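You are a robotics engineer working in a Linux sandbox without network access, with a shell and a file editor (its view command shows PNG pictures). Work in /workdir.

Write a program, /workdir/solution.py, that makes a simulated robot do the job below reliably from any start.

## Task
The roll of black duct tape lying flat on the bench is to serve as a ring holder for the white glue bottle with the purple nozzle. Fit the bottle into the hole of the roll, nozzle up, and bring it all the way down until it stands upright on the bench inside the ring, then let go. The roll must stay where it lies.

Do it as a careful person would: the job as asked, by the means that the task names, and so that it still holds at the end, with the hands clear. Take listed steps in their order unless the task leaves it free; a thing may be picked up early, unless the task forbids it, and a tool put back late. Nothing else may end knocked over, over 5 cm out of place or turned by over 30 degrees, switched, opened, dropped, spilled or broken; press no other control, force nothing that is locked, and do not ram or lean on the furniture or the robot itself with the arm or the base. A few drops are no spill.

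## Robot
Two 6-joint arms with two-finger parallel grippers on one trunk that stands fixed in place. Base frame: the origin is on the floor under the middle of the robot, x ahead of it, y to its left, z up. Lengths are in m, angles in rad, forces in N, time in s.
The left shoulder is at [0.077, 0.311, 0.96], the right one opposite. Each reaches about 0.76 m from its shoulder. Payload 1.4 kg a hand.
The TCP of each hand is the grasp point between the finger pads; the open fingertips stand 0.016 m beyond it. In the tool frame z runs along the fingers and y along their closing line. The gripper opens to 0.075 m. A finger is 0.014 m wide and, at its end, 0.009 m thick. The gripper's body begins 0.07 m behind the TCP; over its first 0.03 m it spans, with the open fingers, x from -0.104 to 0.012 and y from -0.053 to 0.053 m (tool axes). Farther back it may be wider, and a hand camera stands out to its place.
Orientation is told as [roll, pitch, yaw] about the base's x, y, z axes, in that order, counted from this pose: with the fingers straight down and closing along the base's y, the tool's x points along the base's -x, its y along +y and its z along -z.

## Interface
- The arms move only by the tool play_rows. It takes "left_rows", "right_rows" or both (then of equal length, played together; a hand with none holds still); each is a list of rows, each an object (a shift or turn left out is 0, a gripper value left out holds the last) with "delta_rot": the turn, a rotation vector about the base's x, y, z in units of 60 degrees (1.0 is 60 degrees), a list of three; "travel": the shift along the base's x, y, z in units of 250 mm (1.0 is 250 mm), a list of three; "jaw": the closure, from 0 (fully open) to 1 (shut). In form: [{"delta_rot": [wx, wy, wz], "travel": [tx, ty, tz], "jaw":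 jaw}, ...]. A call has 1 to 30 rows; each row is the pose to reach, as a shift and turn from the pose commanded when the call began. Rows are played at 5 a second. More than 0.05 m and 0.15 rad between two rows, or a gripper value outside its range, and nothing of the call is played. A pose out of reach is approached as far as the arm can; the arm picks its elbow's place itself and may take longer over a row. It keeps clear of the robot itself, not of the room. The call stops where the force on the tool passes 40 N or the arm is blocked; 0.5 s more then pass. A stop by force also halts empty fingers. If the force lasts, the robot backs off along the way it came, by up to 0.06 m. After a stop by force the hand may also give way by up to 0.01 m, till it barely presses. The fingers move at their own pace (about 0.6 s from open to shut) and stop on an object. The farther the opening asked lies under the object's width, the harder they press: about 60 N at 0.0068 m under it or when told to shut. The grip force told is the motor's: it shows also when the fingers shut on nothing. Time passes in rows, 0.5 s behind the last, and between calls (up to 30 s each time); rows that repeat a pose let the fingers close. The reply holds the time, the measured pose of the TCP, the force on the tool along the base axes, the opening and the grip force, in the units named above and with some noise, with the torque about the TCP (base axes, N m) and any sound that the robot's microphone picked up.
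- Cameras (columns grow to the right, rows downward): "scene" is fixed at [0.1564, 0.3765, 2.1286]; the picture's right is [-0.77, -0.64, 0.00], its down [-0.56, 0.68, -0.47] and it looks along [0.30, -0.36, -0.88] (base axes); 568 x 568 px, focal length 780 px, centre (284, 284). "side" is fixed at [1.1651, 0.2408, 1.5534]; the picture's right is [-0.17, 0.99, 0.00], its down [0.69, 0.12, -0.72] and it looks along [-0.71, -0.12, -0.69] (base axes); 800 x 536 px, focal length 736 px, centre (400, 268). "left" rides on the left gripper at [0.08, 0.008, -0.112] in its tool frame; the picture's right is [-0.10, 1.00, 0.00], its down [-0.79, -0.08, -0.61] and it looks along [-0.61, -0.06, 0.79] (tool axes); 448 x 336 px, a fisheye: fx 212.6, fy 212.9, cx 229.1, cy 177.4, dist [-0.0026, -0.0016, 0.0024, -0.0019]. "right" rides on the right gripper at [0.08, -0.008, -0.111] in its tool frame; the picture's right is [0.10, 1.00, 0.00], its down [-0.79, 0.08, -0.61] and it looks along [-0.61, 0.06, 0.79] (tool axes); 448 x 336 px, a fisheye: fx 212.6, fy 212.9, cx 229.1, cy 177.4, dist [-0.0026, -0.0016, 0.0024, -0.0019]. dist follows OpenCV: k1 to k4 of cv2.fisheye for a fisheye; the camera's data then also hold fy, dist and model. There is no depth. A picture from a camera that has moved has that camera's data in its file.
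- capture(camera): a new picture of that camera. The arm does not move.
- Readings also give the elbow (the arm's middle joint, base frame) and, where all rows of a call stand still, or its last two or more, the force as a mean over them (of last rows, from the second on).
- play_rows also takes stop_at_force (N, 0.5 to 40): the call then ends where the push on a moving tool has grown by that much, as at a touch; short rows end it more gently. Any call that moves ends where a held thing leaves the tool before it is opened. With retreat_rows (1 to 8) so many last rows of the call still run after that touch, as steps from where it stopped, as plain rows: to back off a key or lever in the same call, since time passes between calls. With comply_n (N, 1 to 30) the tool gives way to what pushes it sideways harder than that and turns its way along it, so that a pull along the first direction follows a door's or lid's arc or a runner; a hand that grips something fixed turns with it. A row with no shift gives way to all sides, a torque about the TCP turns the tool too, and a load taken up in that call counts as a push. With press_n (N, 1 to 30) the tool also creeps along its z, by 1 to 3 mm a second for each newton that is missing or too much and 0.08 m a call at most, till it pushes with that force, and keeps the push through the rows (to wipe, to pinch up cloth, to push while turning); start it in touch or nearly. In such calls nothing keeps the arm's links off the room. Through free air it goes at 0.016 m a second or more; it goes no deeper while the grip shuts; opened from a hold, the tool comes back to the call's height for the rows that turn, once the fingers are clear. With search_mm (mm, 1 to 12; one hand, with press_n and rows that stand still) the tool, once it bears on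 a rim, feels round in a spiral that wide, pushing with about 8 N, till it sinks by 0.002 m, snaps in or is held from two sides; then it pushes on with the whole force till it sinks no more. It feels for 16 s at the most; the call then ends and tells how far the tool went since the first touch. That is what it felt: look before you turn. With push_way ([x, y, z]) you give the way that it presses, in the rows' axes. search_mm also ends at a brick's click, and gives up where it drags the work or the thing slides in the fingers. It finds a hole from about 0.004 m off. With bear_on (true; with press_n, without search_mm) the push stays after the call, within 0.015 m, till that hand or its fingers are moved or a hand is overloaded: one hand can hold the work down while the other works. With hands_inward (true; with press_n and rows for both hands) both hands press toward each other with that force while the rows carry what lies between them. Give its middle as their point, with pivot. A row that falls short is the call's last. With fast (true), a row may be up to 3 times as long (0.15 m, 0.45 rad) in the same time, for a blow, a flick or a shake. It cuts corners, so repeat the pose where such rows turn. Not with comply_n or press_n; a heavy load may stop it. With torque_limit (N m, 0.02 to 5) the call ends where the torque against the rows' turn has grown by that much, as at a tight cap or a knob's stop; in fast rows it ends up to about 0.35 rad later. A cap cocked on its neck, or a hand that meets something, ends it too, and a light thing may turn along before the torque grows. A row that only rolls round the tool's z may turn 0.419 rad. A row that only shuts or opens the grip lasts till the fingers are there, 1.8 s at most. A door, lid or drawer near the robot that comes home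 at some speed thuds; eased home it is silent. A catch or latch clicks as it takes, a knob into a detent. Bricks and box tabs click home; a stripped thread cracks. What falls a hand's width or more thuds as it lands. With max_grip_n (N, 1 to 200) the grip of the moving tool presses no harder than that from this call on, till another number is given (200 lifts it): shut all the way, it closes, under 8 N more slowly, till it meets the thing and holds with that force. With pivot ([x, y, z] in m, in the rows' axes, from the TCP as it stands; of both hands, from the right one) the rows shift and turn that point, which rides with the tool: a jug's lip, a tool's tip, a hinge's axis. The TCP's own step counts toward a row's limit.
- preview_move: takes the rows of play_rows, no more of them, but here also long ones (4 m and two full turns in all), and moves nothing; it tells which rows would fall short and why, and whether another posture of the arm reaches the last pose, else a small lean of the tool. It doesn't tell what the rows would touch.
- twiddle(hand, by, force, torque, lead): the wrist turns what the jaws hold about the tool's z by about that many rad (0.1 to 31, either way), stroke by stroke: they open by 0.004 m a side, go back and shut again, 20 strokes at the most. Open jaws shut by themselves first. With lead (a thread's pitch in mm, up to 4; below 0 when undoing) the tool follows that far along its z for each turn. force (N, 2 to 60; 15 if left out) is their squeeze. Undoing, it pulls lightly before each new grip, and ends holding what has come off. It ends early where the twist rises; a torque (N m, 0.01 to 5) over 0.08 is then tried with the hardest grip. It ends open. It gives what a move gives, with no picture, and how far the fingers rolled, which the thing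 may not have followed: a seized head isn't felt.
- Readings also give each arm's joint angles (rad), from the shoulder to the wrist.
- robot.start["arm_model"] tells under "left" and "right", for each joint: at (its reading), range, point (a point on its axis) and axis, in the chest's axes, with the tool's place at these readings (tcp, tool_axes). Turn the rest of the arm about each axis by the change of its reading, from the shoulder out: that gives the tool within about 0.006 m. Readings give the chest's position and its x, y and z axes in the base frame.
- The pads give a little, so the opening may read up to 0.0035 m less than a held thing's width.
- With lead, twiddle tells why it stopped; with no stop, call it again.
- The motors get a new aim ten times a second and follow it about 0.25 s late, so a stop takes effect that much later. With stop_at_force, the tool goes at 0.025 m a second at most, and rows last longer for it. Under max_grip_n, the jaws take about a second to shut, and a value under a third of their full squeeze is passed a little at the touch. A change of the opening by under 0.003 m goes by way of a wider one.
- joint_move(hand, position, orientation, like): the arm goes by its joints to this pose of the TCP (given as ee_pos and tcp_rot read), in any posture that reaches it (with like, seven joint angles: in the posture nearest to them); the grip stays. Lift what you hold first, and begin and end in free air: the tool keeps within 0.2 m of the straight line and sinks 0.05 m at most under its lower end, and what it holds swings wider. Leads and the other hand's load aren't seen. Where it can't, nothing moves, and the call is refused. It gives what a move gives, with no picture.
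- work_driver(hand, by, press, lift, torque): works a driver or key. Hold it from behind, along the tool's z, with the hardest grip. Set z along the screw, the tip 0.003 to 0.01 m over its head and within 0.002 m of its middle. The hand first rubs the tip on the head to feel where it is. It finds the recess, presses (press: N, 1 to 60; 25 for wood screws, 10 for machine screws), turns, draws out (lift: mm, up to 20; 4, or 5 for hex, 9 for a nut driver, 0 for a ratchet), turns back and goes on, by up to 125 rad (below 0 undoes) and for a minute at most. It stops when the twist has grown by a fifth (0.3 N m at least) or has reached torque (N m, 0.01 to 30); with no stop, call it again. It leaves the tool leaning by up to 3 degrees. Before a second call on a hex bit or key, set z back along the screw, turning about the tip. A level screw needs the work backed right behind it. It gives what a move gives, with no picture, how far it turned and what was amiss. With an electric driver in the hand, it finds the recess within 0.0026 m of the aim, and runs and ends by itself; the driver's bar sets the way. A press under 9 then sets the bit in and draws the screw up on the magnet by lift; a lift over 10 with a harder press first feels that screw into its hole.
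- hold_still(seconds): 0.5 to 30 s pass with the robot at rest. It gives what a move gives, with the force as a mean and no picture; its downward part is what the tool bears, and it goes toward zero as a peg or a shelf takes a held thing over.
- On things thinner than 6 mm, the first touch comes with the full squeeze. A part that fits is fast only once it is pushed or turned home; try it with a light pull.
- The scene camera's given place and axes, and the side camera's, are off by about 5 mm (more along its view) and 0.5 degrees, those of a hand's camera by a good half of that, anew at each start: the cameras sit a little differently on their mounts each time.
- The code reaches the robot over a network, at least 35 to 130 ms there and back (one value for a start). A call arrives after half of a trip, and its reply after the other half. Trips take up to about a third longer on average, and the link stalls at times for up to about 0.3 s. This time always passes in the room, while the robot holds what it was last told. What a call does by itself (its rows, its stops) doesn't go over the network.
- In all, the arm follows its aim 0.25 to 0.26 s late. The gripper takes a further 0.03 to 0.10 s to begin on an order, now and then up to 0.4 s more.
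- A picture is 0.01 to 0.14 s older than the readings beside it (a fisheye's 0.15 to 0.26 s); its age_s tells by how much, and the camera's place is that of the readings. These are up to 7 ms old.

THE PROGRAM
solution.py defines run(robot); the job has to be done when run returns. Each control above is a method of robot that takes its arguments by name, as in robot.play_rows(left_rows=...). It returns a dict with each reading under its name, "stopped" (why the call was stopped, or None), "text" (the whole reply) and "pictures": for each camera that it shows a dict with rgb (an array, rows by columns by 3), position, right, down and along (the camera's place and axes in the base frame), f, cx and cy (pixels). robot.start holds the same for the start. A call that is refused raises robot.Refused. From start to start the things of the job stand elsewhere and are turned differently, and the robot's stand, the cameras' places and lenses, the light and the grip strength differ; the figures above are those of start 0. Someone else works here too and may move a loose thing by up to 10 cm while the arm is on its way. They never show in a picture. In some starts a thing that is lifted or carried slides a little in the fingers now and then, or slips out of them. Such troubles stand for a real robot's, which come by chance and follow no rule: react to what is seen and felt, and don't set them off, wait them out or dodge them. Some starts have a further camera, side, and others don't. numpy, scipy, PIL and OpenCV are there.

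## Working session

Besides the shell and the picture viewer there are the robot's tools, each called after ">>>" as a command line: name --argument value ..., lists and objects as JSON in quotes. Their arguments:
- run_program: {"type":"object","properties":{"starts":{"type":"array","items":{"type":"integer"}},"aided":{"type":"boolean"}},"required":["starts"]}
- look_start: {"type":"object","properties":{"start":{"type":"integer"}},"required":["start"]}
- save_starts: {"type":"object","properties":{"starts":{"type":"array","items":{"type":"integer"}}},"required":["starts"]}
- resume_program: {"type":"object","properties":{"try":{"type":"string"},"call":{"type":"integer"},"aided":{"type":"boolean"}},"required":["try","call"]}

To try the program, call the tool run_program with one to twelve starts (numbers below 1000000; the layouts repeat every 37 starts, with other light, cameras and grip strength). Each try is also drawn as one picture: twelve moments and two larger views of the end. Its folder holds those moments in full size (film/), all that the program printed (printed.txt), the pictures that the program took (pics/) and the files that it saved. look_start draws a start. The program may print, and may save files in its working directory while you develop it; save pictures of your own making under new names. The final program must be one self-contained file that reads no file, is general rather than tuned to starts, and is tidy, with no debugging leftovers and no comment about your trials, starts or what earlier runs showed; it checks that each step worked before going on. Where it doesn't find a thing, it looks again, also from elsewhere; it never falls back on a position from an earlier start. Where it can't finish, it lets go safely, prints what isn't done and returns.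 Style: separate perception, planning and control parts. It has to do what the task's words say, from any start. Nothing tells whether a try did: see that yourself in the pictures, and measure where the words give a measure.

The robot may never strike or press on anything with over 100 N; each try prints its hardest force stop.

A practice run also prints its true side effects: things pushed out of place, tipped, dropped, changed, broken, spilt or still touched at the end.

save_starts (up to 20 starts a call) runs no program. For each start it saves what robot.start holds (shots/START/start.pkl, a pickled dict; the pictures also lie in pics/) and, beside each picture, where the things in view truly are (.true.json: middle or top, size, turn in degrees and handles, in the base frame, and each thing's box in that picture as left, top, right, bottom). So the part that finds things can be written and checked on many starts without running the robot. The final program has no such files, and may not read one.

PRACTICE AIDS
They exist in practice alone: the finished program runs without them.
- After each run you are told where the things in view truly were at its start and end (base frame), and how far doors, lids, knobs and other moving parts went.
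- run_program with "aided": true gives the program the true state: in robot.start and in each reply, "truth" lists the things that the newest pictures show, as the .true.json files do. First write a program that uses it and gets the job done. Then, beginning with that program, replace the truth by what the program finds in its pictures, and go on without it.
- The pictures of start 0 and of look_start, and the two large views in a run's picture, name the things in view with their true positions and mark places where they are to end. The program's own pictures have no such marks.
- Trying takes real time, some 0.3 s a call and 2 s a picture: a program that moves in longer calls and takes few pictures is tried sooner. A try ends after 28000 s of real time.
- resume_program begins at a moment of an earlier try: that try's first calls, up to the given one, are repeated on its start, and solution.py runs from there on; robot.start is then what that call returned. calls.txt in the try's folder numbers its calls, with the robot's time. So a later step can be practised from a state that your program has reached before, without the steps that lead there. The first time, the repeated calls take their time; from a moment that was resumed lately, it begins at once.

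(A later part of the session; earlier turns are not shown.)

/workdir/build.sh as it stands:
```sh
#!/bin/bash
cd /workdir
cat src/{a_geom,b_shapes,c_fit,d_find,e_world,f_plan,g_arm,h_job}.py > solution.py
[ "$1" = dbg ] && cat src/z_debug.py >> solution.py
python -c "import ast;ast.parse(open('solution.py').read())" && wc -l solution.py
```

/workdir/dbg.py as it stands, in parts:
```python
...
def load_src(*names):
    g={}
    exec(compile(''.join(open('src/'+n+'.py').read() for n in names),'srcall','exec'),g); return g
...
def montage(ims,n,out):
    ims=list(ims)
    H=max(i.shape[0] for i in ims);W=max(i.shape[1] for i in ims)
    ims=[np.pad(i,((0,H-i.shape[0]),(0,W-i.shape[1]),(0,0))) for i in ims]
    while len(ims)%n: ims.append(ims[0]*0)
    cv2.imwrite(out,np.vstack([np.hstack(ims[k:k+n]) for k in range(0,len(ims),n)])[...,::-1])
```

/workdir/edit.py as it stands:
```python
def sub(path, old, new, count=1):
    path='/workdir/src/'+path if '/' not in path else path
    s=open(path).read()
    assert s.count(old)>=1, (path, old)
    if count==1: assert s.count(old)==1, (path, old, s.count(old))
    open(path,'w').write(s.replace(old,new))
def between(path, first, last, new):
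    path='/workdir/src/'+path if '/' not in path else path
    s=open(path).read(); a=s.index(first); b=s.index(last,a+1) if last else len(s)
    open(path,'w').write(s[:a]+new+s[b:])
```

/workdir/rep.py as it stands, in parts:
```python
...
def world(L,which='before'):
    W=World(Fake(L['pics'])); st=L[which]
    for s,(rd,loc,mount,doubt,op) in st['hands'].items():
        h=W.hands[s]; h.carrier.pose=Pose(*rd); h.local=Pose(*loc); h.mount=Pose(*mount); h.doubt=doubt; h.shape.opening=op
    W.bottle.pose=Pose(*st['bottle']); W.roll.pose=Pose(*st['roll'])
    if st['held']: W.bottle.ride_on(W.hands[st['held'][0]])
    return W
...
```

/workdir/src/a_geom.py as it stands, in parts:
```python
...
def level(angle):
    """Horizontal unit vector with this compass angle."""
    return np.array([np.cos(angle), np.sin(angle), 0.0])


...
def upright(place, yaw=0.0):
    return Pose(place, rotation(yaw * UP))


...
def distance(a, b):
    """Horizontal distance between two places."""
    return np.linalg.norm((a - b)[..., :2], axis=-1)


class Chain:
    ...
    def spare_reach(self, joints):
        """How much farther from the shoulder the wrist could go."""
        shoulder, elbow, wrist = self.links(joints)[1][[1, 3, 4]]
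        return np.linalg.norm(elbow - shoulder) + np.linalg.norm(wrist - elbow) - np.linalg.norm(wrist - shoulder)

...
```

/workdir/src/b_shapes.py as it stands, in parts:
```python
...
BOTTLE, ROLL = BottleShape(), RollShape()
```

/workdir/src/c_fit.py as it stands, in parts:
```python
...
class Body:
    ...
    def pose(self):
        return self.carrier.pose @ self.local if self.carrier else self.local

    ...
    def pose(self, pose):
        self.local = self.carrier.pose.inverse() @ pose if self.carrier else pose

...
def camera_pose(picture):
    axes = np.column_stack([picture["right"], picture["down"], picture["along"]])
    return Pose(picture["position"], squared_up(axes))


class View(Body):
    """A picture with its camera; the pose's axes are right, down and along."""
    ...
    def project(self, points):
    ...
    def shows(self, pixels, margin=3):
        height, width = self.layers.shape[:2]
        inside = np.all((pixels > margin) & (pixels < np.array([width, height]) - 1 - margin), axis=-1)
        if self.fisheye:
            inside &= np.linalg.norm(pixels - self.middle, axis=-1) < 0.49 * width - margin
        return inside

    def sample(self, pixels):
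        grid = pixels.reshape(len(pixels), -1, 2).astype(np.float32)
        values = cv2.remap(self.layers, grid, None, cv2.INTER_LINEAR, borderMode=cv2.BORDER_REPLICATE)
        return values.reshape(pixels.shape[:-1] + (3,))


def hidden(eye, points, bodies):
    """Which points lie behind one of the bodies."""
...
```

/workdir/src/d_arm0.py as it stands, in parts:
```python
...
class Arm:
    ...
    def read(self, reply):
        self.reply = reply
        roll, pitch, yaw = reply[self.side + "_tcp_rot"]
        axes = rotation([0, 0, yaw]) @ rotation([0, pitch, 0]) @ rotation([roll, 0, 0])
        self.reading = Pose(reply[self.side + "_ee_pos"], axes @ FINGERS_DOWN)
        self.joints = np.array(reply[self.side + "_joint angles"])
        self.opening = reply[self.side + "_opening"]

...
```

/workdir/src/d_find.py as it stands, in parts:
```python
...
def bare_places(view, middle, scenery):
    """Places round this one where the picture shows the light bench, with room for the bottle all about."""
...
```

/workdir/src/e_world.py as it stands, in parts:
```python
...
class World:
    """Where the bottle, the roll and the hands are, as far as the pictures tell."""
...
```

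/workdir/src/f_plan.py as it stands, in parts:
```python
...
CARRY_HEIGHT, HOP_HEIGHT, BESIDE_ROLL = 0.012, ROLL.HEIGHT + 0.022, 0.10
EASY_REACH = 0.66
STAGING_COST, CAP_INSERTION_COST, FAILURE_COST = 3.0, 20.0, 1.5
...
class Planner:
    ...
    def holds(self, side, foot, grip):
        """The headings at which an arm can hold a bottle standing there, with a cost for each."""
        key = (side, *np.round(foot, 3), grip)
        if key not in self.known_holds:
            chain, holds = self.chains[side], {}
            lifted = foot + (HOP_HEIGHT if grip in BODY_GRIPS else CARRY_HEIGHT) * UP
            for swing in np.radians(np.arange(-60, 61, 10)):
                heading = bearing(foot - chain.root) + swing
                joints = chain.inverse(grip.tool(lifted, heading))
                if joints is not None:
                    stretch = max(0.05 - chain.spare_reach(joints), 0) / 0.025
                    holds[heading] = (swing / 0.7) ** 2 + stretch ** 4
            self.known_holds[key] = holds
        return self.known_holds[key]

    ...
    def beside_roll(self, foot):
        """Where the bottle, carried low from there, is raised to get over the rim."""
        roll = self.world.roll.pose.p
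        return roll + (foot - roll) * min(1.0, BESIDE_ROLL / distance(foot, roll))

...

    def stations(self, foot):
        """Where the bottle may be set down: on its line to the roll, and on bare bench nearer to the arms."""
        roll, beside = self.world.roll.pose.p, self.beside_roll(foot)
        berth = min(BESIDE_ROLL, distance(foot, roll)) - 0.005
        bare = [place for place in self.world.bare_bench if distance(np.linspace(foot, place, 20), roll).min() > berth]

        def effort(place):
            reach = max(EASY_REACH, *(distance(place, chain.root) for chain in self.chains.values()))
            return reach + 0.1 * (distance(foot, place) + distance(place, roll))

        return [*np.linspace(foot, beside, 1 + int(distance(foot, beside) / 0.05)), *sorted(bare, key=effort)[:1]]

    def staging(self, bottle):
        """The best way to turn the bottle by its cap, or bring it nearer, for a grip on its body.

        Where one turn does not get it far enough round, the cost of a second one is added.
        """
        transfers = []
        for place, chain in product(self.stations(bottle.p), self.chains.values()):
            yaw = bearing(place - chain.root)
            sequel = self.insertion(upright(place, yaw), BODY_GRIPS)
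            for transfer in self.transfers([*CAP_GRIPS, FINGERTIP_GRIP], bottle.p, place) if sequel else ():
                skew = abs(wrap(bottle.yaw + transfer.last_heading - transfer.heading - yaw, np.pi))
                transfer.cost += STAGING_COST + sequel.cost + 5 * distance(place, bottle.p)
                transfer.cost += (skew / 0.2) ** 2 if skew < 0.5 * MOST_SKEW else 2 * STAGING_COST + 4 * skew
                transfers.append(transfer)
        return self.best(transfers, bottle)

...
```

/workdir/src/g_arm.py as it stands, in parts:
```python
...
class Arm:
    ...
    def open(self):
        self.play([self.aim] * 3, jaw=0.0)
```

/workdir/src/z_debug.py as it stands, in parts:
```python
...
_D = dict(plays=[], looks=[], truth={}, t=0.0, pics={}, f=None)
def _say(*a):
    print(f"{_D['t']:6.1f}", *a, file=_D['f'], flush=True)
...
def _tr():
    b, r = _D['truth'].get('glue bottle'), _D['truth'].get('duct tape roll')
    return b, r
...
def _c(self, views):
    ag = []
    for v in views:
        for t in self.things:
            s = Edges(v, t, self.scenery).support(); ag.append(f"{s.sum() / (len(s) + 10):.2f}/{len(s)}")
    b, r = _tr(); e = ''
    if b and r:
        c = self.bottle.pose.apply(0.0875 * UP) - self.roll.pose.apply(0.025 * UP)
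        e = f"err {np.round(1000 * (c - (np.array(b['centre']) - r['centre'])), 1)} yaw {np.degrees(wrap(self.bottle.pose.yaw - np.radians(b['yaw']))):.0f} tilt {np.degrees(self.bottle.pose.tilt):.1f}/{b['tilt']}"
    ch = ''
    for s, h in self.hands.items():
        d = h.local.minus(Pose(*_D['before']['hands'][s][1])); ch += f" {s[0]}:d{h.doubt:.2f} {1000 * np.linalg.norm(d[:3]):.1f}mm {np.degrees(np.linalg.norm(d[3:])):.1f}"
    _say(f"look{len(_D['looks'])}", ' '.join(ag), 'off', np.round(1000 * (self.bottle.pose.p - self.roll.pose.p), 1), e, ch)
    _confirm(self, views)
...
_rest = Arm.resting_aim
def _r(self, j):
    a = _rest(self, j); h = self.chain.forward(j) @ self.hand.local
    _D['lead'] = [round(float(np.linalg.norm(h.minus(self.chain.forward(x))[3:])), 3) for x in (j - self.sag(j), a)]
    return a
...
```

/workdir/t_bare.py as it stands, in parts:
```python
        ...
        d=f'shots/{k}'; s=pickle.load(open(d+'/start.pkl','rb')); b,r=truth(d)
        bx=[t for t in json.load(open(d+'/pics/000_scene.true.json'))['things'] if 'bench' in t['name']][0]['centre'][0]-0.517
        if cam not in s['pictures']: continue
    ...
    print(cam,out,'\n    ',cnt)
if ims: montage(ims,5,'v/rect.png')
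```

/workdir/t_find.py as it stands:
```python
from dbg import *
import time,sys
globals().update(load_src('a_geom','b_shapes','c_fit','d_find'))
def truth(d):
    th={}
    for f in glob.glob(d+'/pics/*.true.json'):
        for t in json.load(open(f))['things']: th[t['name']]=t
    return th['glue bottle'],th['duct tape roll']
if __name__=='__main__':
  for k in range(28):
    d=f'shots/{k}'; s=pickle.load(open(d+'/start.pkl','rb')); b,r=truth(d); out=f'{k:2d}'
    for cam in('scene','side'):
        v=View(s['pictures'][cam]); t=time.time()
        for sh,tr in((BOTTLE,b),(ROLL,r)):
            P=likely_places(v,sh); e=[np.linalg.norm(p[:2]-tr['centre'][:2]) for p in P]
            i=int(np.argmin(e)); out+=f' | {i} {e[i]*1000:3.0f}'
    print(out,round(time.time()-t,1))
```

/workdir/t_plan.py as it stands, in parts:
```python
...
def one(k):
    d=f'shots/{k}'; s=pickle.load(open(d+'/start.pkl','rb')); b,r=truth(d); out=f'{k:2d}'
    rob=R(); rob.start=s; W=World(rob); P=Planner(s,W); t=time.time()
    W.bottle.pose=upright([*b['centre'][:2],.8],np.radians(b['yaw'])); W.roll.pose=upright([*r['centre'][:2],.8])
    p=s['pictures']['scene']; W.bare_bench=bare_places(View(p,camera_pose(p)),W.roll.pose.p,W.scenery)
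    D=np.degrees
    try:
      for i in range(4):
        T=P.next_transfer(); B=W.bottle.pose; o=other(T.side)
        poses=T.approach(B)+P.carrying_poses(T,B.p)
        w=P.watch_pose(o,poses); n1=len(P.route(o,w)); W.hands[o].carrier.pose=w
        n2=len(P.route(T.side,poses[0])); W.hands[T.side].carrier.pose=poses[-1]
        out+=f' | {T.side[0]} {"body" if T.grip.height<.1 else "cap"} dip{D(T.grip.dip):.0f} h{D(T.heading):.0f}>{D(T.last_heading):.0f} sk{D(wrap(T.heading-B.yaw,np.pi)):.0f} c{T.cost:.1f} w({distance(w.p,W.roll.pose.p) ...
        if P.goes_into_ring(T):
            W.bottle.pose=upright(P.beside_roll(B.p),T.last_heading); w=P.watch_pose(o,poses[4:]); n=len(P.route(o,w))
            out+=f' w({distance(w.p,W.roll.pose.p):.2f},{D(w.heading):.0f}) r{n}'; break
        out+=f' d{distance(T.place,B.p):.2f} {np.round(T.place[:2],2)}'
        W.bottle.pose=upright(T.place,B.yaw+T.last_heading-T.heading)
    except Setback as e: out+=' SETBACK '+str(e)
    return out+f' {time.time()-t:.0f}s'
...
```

>>> save_starts --starts '[1029,1066,1103,1140,1177,1035,1072,1109,1146,1183,1030,1031,1032,1033,1034,1020,1021,1022,1023,1024]'

```text
shots/1029: start.pkl, pics/000_scene.true.json, pics/000_right.true.json, pics/000_left.true.json, pics/000_side.true.json
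shots/1066: start.pkl, pics/000_scene.true.json, pics/000_right.true.json, pics/000_left.true.json, pics/000_side.true.json
shots/1103: start.pkl, pics/000_scene.true.json, pics/000_right.true.json, pics/000_left.true.json, pics/000_side.true.json
shots/1140: start.pkl, pics/000_scene.true.json, pics/000_right.true.json, pics/000_left.true.json, pics/000_side.true.json
shots/1177: start.pkl, pics/000_scene.true.json, pics/000_right.true.json, pics/000_left.true.json, pics/000_side.true.json
shots/1035: start.pkl, pics/000_scene.true.json, pics/000_right.true.json, pics/000_left.true.json, pics/000_side.true.json
shots/1072: start.pkl, pics/000_scene.true.json, pics/000_right.true.json, pics/000_left.true.json, pics/000_side.true.json
shots/1109: start.pkl, pics/000_scene.true.json, pics/000_right.true.json, pics/000_left.true.json, pics/000_side.true.json
shots/1146: start.pkl, pics/000_scene.true.json, pics/000_right.true.json, pics/000_left.true.json, pics/000_side.true.json
shots/1183: start.pkl, pics/000_scene.true.json, pics/000_right.true.json, pics/000_left.true.json, pics/000_side.true.json
shots/1030: start.pkl, pics/000_scene.true.json, pics/000_right.true.json, pics/000_left.true.json, pics/000_side.true.json
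shots/1031: start.pkl, pics/000_scene.true.json, pics/000_right.true.json, pics/000_left.true.json, pics/000_side.true.json
shots/1032: start.pkl, pics/000_scene.true.json, pics/000_right.true.json, pics/000_left.true.json, pics/000_side.true.json
shots/1033: start.pkl, pics/000_scene.true.json, pics/000_right.true.json, pics/000_left.true.json, pics/000_side.true.json
shots/1034: start.pkl, pics/000_scene.true.json, pics/000_right.true.json, pics/000_left.true.json, pics/000_side.true.json
shots/1020: start.pkl, pics/000_scene.true.json, pics/000_right.true.json, pics/000_left.true.json, pics/000_side.true.json
shots/1021: start.pkl, pics/000_scene.true.json, pics/000_right.true.json, pics/000_left.true.json, pics/000_side.true.json
shots/1022: start.pkl, pics/000_scene.true.json, pics/000_right.true.json, pics/000_left.true.json, pics/000_side.true.json
shots/1023: start.pkl, pics/000_scene.true.json, pics/000_right.true.json, pics/000_left.true.json, pics/000_side.true.json
shots/1024: start.pkl, pics/000_scene.true.json, pics/000_right.true.json, pics/000_left.true.json, pics/000_side.true.json
```

```bash
cd /workdir && cat > t_hue.py <<'E'
from t_find import *
globals().update(load_src('a_geom','b_shapes','c_fit','d_find','e_world','f_plan'))
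class R: pass
rows=[]
for k in sorted(int(x.split('/')[1]) for x in glob.glob('shots/*')):
  for cam in ('scene','side'):
    d=f'shots/{k}'; s=pickle.load(open(d+'/start.pkl','rb')); b,r=truth(d)
    bx=[t for f in glob.glob(d+'/pics/*.true.json') for t in json.load(open(f))['things'] if 'bench' in t['name']][0]['centre'][0]-0.517
    if cam not in s['pictures']: continue
    rob=R(); rob.start=s; W=World(rob)
    W.bottle.pose=upright([*b['centre'][:2],.8],np.radians(b['yaw'])); W.roll.pose=upright([*r['centre'][:2],.8])
    p=s['pictures'][cam]; v=View(p,camera_pose(p))
    P=W.roll.pose.p+np.mgrid[-0.19:0.19:0.006,-0.05:0.19:0.006,0:1].reshape(3,-1).T
    px=v.project(P); ok=v.shows(px)&~hidden(v.pose.p,P,W.scenery); C=v.sample(px)
    ref=np.median(C[ok&(P[:,0]>W.roll.pose.p[0])],axis=0)
    be=ok&(P[:,0]>bx+0.02)&(P[:,0]<bx+0.2); fl=ok&(P[:,0]<bx-0.02)
    g=C[:,0]/ref[0]; br=C[:,2]-ref[2]
    if fl.sum()<30: continue
    lightfloor=fl&(g>0.55)
    rows.append((k,cam=='side',ref[0],ref[2],*np.percentile(g[be],[2,10]),*np.percentile(br[be],[90,99]),np.percentile(g[fl],90),lightfloor.sum()/fl.sum(),*(np.percentile(br[lightfloor],[25,50]) if lightfloor.sum()>0.2*fl.sum() else (np.nan,np.nan))))
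A=np.array(rows); print(len(A))
for n,c in zip('refg refb g2 g10 br90 br99 floor_g90 share fl_br25 fl_br50'.split(),A.T[2:]): print(n,np.round(np.nanpercentile(c,[0,5,50,95,100]),3))
print(A[np.argsort(A[:,-1])[:10]])
E
python t_hue.py
```

```text
154
refg [0.545 0.636 0.756 0.896 0.969]
refb [0.    0.    0.05  0.14  0.206]
g2 [0.08  0.105 0.171 0.343 0.556]
g10 [0.216 0.307 0.525 0.781 0.851]
br90 [0.    0.032 0.056 0.089 0.188]
br99 [0.026 0.117 0.253 0.331 0.362]
floor_g90 [0.089 0.191 0.418 0.712 1.052]
share [0.    0.    0.    0.697 1.   ]
fl_br25 [-0.059 -0.05   0.199  0.281  0.314]
fl_br50 [-0.059 -0.05   0.242  0.317  0.329]
[[1146.        0.        0.8091    0.0593    0.5109    0.7387    0.0542    0.0891    1.0044    0.2094   -0.0593   -0.0593]
 [1002.        1.        0.7725    0.0528    0.2132    0.435     0.0526    0.1339    0.9933    0.2613   -0.0528   -0.0528]
 [1183.        0.        0.8868    0.0456    0.4295    0.7658    0.034     0.0601    0.965     0.2719   -0.0456   -0.0456]
 [1001.        1.        0.7301    0.0394    0.2063    0.4825    0.0441    0.1161    1.0523    0.7592   -0.0394   -0.0394]
 [1002.        0.        0.8196    0.0689    0.1636    0.3391    0.0678    0.2943    0.6675    0.9906    0.0175    0.0555]
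 [1140.        1.        0.6069    0.0551    0.1075    0.4566    0.0475    0.259     0.6796    1.        0.1426    0.1547]
 [  27.        0.        0.8283    0.        0.1286    0.4155    0.0349    0.26      0.7174    0.7788    0.1258    0.1868]
 [  22.        0.        0.7343    0.0856    0.1208    0.3598    0.0693    0.2139    0.6092    0.4153    0.183     0.1967]
 [1034.        0.        0.6842    0.0494    0.1133    0.356     0.088     0.3002    0.7484    0.6893    0.1887    0.2023]
 [   8.        0.        0.8346    0.        0.1591    0.3639    0.0583    0.2914    0.6024    0.825     0.1849    0.2166]]
```

```bash
cd /workdir && cat > t_rect.py <<'E'
from t_find import *
import sys
globals().update(load_src('a_geom','b_shapes','c_fit','d_find','e_world','f_plan'))
ims=[]
for a in sys.argv[1:]:
    k,cam=a.split(':')
    d=f'shots/{k}'; s=pickle.load(open(d+'/start.pkl','rb')); b,r=truth(d); print(k,b['centre'],r['centre'],[ (t['name'],t['centre']) for t in json.load(open(d+'/pics/000_scene.true.json'))['things'] if 'bench' in t['name']])
    p=s['pictures'][cam]; v=View(p,camera_pose(p))
    xs=np.arange(0.90,0.40,-0.002); ys=np.arange(0.30,-0.30,-0.0024)
    P=np.stack(np.broadcast_arrays(xs[:,None],ys[None,:],0.8),-1)
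    im=cv2.remap(v.rgb,v.project(P).astype(np.float32),None,cv2.INTER_LINEAR)
    cv2.putText(im,a,(3,14),0,0.5,(0,0,255),1)
    for x in (0.5,0.6,0.7): cv2.line(im,(0,int((0.9-x)/0.002)),(12,int((0.9-x)/0.002)),(0,255,0),1)
    ims.append(im)
montage(ims,4,'v/rect.png')
E
python t_rect.py 1146:scene 1002:side 1183:scene 1001:side 1002:scene 1140:side 27:scene 1029:scene
```

```text
1146 [0.667, 0.211, 0.887] [0.726, -0.052, 0.825] [('strand board bench top', [1.117, -0.4, 0.791])]
1002 [0.631, 0.09, 0.887] [0.679, -0.06, 0.825] [('strand board bench top', [1.117, -0.4, 0.791])]
1183 [0.667, 0.211, 0.887] [0.726, -0.052, 0.825] [('strand board bench top', [1.117, -0.4, 0.791])]
1001 [0.553, 0.183, 0.887] [0.557, -0.04, 0.825] [('strand board bench top', [1.017, -0.35, 0.791])]
1002 [0.631, 0.09, 0.887] [0.679, -0.06, 0.825] [('strand board bench top', [1.117, -0.4, 0.791])]
1140 [0.803, 0.075, 0.887] [0.731, -0.065, 0.825] [('strand board bench top', [1.117, -0.4, 0.791])]
27 [0.586, 0.121, 0.887] [0.605, -0.053, 0.825] [('strand board bench top', [1.067, -0.4, 0.791])]
1029 [0.803, 0.075, 0.887] [0.731, -0.065, 0.825] [('strand board bench top', [1.117, -0.4, 0.791])]
```

View /workdir/v/rect.png

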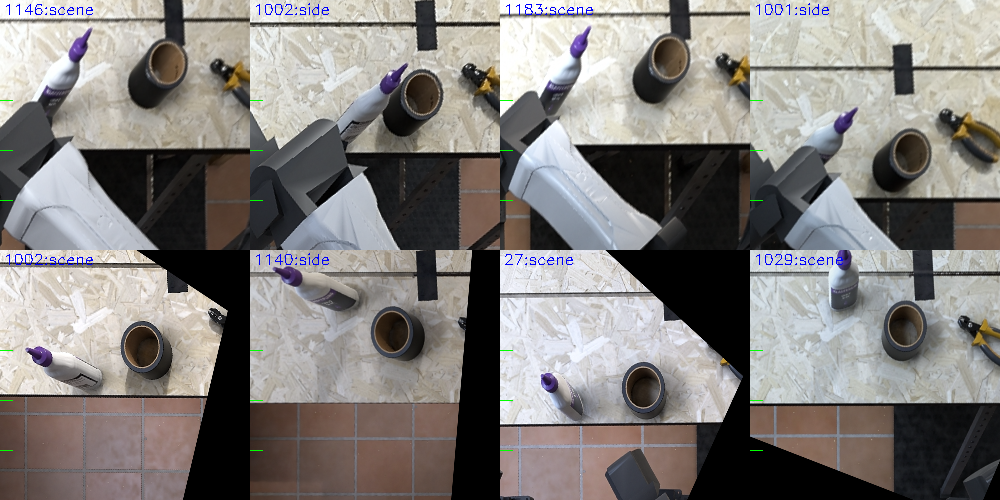

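```bash
cd /workdir && cp old/src_v5/d_find.py old/src_v5/e_world.py src/ && python - <<'E'
from edit import *
between('f_plan.py','    def stations(self','    def staging(self','''    def stations(self, foot):
        """Where the bottle may be set down: on its line to the roll, and beside the roll in easier reach.

        The bench's front edge runs across the robot, so the bench goes at least as near as the things on it.
        """
        roll, beside = self.world.roll.pose.p, self.beside_roll(foot)
        nearest = min(foot[0], roll[0] - ROLL.CORE)
        berth = distance(beside, roll) - 0.005
        around = [roll + BESIDE_ROLL * level(angle) for angle in np.radians(np.arange(0, 360, 4))]
        safe = [place for place in around
                if place[0] > nearest and distance(np.linspace(foot, place, 20), roll).min() > berth]

        def effort(place):
            reach = max(EASY_REACH, *(distance(place, chain.root) for chain in self.chains.values()))
            return reach + 0.1 * distance(foot, place)

        return [*np.linspace(foot, beside, 1 + int(distance(foot, beside) / 0.05)), *sorted(safe, key=effort)[:1]]

''')
sub('f_plan.py','EASY_REACH = 0.66','EASY_REACH = 0.67')
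s=open('t_plan.py').read()
s=s.replace("    p=s['pictures']['scene']; W.bare_bench=bare_places(View(p,camera_pose(p)),W.roll.pose.p,W.scenery)\n","    edge=[t for t in json.load(open(d+'/pics/000_scene.true.json'))['things'] if 'bench' in t['name']][0]['centre'][0]-0.517\n")
s=s.replace("{np.round(T.place[:2],2)}'","{np.round(T.place[:2],2)} edge{1000*(T.place[0]-edge):.0f}'")
open('t_plan.py','w').write(s)
E
python t_plan.py | grep cap
```

```text
 0 | l cap dip25 h10>-44 sk-73 c5.2 w(0.18,40) r11 d0.06 [0.67 0.02] edge119 | r body dip20 h28>20 sk-0 c0.5 w(0.34,-30) r11 w(0.30,-40) r1 6s
 1 | r cap dip15 h17>35 sk10 c5.2 w(0.22,-50) r11 d0.11 [ 0.66 -0.01] edge114 | r body dip25 h25>19 sk0 c0.0 w(0.26,-60) r11 w(0.26,-60) r1 3s
 3 | l cap dip25 h10>-55 sk-89 c5.2 w(0.18,30) r11 d0.06 [0.64 0.03] edge42 | r body dip25 h30>21 sk-5 c0.0 w(0.34,-30) r11 w(0.34,-20) r1 5s
 4 | l cap dip25 h-0>-27 sk-70 c3.7 w(0.18,50) r11 d0.06 [0.57 0.15] edge67 | r body dip25 h41>22 sk-2 c0.1 w(0.38,-50) r11 w(0.26,-50) r1 8s
 6 | l cap dip15 h-33>3 sk37 c6.4 w(0.18,60) r11 d0.06 [ 0.66 -0.  ] edge108 | l body dip20 h-27>-35 sk7 c1.4 w(0.18,40) r11 w(0.18,40) r1 4s
 9 | l cap dip15 h-48>2 sk-24 c6.6 w(0.18,60) r11 d0.23 [ 0.65 -0.01] edge102 | r body dip25 h26>17 sk-1 c0.0 w(0.34,-30) r11 w(0.34,-30) r1 7s
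13 | l cap dip15 h-2>-41 sk-60 c5.1 w(0.18,40) r11 d0.23 [ 0.67 -0.06] edge66 | r body dip25 h22>13 sk3 c0.0 w(0.30,-50) r11 w(0.38,-20) r1 6s
14 | r cap dip25 h15>34 sk70 c5.3 w(0.30,-60) r11 d0.03 [ 0.63 -0.05] edge78 | r body dip20 h-26>5 sk10 c2.7 w(0.34,-80) r11 w(0.30,-60) r1 4s
17 | l cap dip25 h6>-44 sk-81 c4.7 w(0.18,40) r11 d0.12 [0.63 0.05] edge82 | r body dip25 h31>23 sk-5 c0.0 w(0.30,-30) r11 w(0.30,-30) r1 5s
21 | l cap dip25 h-26>-25 sk-50 c3.8 w(0.18,50) r11 d0.11 [0.64 0.03] edge89 | r body dip25 h30>21 sk5 c0.0 w(0.30,-40) r11 w(0.30,-40) r1 6s
22 | l cap dip25 h10>-47 sk-79 c5.0 w(0.18,30) r11 d0.18 [0.63 0.01] edge75 | r body dip25 h29>21 sk-3 c0.0 w(0.26,-50) r11 w(0.26,-50) r1 6s
24 | l cap dip25 h-24>-17 sk-46 c4.0 w(0.18,50) r11 d0.15 [0.65 0.  ] edge103 | r body dip25 h27>14 sk-2 c0.0 w(0.30,-60) r11 w(0.34,-40) r1 7s
30 | l cap dip0 h-7>-73 sk68 c28.5 w(0.18,20) r11 d0.12 [0.69 0.03] edge94 | r body dip20 h27>19 sk-11 c4.9 w(0.34,-30) r11 w(0.30,-40) r1 5s
31 | l cap dip5 h-30>-18 sk16 c8.5 w(0.18,50) r11 d0.11 [ 0.65 -0.01] edge100 | r body dip20 h-14>8 sk20 c4.0 w(0.34,-70) r11 w(0.38,-30) r1 4s
33 | l cap dip15 h-28>-5 sk-36 c4.4 w(0.18,60) r11 d0.10 [0.64 0.02] edge93 | r body dip25 h29>21 sk-1 c0.0 w(0.34,-30) r11 w(0.34,-20) r1 4s
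36 | l cap dip25 h12>-44 sk-80 c7.7 w(0.18,40) r11 d0.18 [0.67 0.03] edge70 | r body dip20 h28>20 sk-8 c2.3 w(0.26,-60) r11 w(0.26,-60) r1 4s
```

```bash
cd /workdir && python - <<'E'
from edit import *
sub('f_plan.py','''                    stretch = max(0.05 - chain.spare_reach(joints), 0) / 0.025
                    holds[heading] = (swing / 0.7) ** 2 + stretch ** 4
''','''                    holds[heading] = (swing / 0.7) ** 2 + (0.024 / chain.spare_reach(joints)) ** 3
''')
sub('z_debug.py','''def _r(self, j):
''','''def _r(self, j):
    _D.setdefault('spare', {}); _D['spare'][self.side] = min(_D['spare'].get(self.side, 1), self.chain.spare_reach(j))
''')
sub('z_debug.py','''            b, r = _tr()
            if name in (''','''            b, r = _tr()
            if name in ('pick_up', 'insert', 'set_down'): _say('   spare', {k: round(1000 * v, 1) for k, v in _D.pop('spare', {}).items()})
            if name in (''')
E
python t_plan.py; ./build.sh dbg
```

```text
 0 | l cap dip25 h10>-44 sk-73 c5.9 w(0.18,40) r11 d0.06 [0.67 0.02] edge119 | r body dip20 h28>20 sk-0 c0.9 w(0.34,-30) r11 w(0.30,-40) r1 5s
 1 | r cap dip15 h17>35 sk10 c5.2 w(0.22,-50) r11 d0.11 [ 0.66 -0.01] edge114 | r body dip25 h25>19 sk0 c0.2 w(0.26,-60) r11 w(0.26,-60) r1 2s
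 2 | r body dip20 h64>38 sk-18 c2.5 w(0.26,-30) r12 w(0.26,-40) r1 1s
 3 | l cap dip25 h10>-55 sk-89 c5.6 w(0.18,30) r11 d0.06 [0.64 0.03] edge42 | r body dip25 h30>21 sk-5 c0.3 w(0.34,-30) r11 w(0.34,-20) r1 4s
 4 | l cap dip25 h-0>-27 sk-70 c3.9 w(0.18,50) r11 d0.06 [0.57 0.15] edge67 | r body dip25 h41>22 sk-2 c0.3 w(0.38,-50) r11 w(0.26,-50) r1 6s
 5 | l body dip25 h-24>-40 sk-7 c0.7 w(0.18,40) r11 w(0.18,40) r1 1s
 6 | l cap dip15 h-33>3 sk37 c6.7 w(0.18,60) r11 d0.06 [ 0.66 -0.  ] edge108 | l body dip20 h-27>-35 sk7 c1.4 w(0.18,40) r11 w(0.18,40) r1 3s
 7 | l body dip25 h14>-24 sk-10 c1.2 w(0.18,50) r11 w(0.18,50) r1 1s
 8 | l body dip25 h-64>-32 sk16 c2.8 w(0.18,40) r11 w(0.18,40) r1 1s
 9 | l cap dip15 h-48>2 sk-24 c6.9 w(0.18,60) r11 d0.23 [ 0.65 -0.01] edge102 | r body dip25 h26>17 sk-1 c0.1 w(0.34,-30) r11 w(0.34,-30) r1 5s
10 | l body dip25 h14>-22 sk-10 c0.7 w(0.18,50) r11 w(0.18,50) r1 1s
11 | l body dip25 h9>-19 sk-3 c0.6 w(0.18,50) r11 w(0.18,50) r1 1s
12 | r body dip25 h57>25 sk-3 c0.9 w(0.30,-40) r11 w(0.34,-20) r1 1s
13 | l cap dip15 h-2>-41 sk-60 c5.7 w(0.18,40) r11 d0.23 [ 0.67 -0.06] edge66 | r body dip25 h22>13 sk3 c0.2 w(0.30,-50) r11 w(0.38,-20) r1 5s
14 | r cap dip25 h15>34 sk70 c5.6 w(0.30,-60) r11 d0.03 [ 0.63 -0.05] edge78 | r body dip20 h-26>5 sk10 c2.8 w(0.34,-80) r11 w(0.30,-60) r1 3s
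15 | l body dip20 h-57>-32 sk8 c2.0 w(0.18,40) r11 w(0.18,40) r1 1s
16 | l body dip25 h2>-23 sk-10 c0.7 w(0.18,50) r11 w(0.18,50) r1 1s
17 | l cap dip25 h6>-44 sk-81 c5.1 w(0.18,40) r11 d0.12 [0.63 0.05] edge82 | r body dip25 h31>23 sk-5 c0.2 w(0.30,-30) r11 w(0.30,-30) r1 4s
18 | l body dip25 h-6>-29 sk1 c0.3 w(0.18,50) r11 w(0.18,50) r1 1s
19 | l body dip25 h-52>-36 sk4 c0.8 w(0.18,40) r11 w(0.18,40) r1 1s
20 | l body dip25 h-50>-35 sk13 c1.1 w(0.18,40) r11 w(0.18,40) r1 1s
21 | r body dip20 h38>21 sk14 c3.8 w(0.38,-50) r11 w(0.30,-40) r1 6s
22 | l cap dip25 h10>-47 sk-79 c5.1 w(0.18,30) r11 d0.18 [0.63 0.01] edge75 | r body dip25 h29>21 sk-3 c0.1 w(0.26,-50) r11 w(0.26,-50) r1 6s
23 | l body dip20 h-24>-34 sk5 c4.0 w(0.18,40) r11 w(0.18,40) r1 4s
24 | l cap dip25 h-24>-17 sk-46 c4.2 w(0.18,50) r11 d0.15 [0.65 0.  ] edge103 | r body dip25 h27>14 sk-2 c0.2 w(0.30,-60) r11 w(0.34,-40) r1 7s
25 | l body dip20 h-22>-31 sk-7 c2.7 w(0.18,40) r11 w(0.18,40) r1 1s
26 | l body dip25 h-24>-36 sk1 c0.1 w(0.18,40) r11 w(0.18,40) r1 1s
27 | r body dip25 h29>24 sk5 c0.3 w(0.34,-50) r11 w(0.30,-30) r1 1s
28 | r body dip25 h3>19 sk7 c1.3 w(0.46,-40) r11 w(0.34,-20) r1 1s
29 | r body dip25 h29>14 sk1 c0.1 w(0.30,-60) r11 w(0.30,-40) r1 1s
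30 | l cap dip0 h-17>-63 sk58 c33.6 w(0.18,20) r11 d0.12 [0.69 0.03] edge94 | r body dip20 h37>19 sk-21 c7.3 w(0.34,-30) r11 w(0.30,-40) r1 5s
31 | l cap dip5 h-30>-18 sk16 c8.6 w(0.18,50) r11 d0.11 [ 0.65 -0.01] edge100 | r body dip20 h-14>8 sk20 c3.9 w(0.34,-70) r11 w(0.38,-30) r1 4s
32 | r body dip25 h55>28 sk-1 c0.5 w(0.30,-40) r12 w(0.30,-30) r1 1s
33 | l cap dip15 h-28>-5 sk-36 c4.8 w(0.18,60) r11 d0.10 [0.64 0.02] edge93 | r body dip25 h29>21 sk-1 c0.2 w(0.34,-30) r11 w(0.34,-20) r1 4s
34 | l body dip20 h-17>-28 sk-2 c1.1 w(0.18,50) r11 w(0.18,50) r1 1s
35 | l body dip25 h35>-29 sk-11 c3.0 w(0.18,40) r11 w(0.18,40) r1 6s
36 | l cap dip25 h12>-44 sk-80 c7.8 w(0.18,40) r11 d0.18 [0.67 0.03] edge70 | r body dip20 h28>20 sk-8 c2.2 w(0.26,-60) r11 w(0.26,-60) r1 4s
1569 solution.py
```

```bash
cd /workdir && python - <<'E'
from edit import *
sub('f_plan.py','(0.024 / chain.spare_reach(joints)) ** 3','(0.024 / max(chain.spare_reach(joints), 0.001)) ** 3')
E
./build.sh dbg
```

```text
1569 solution.py
```

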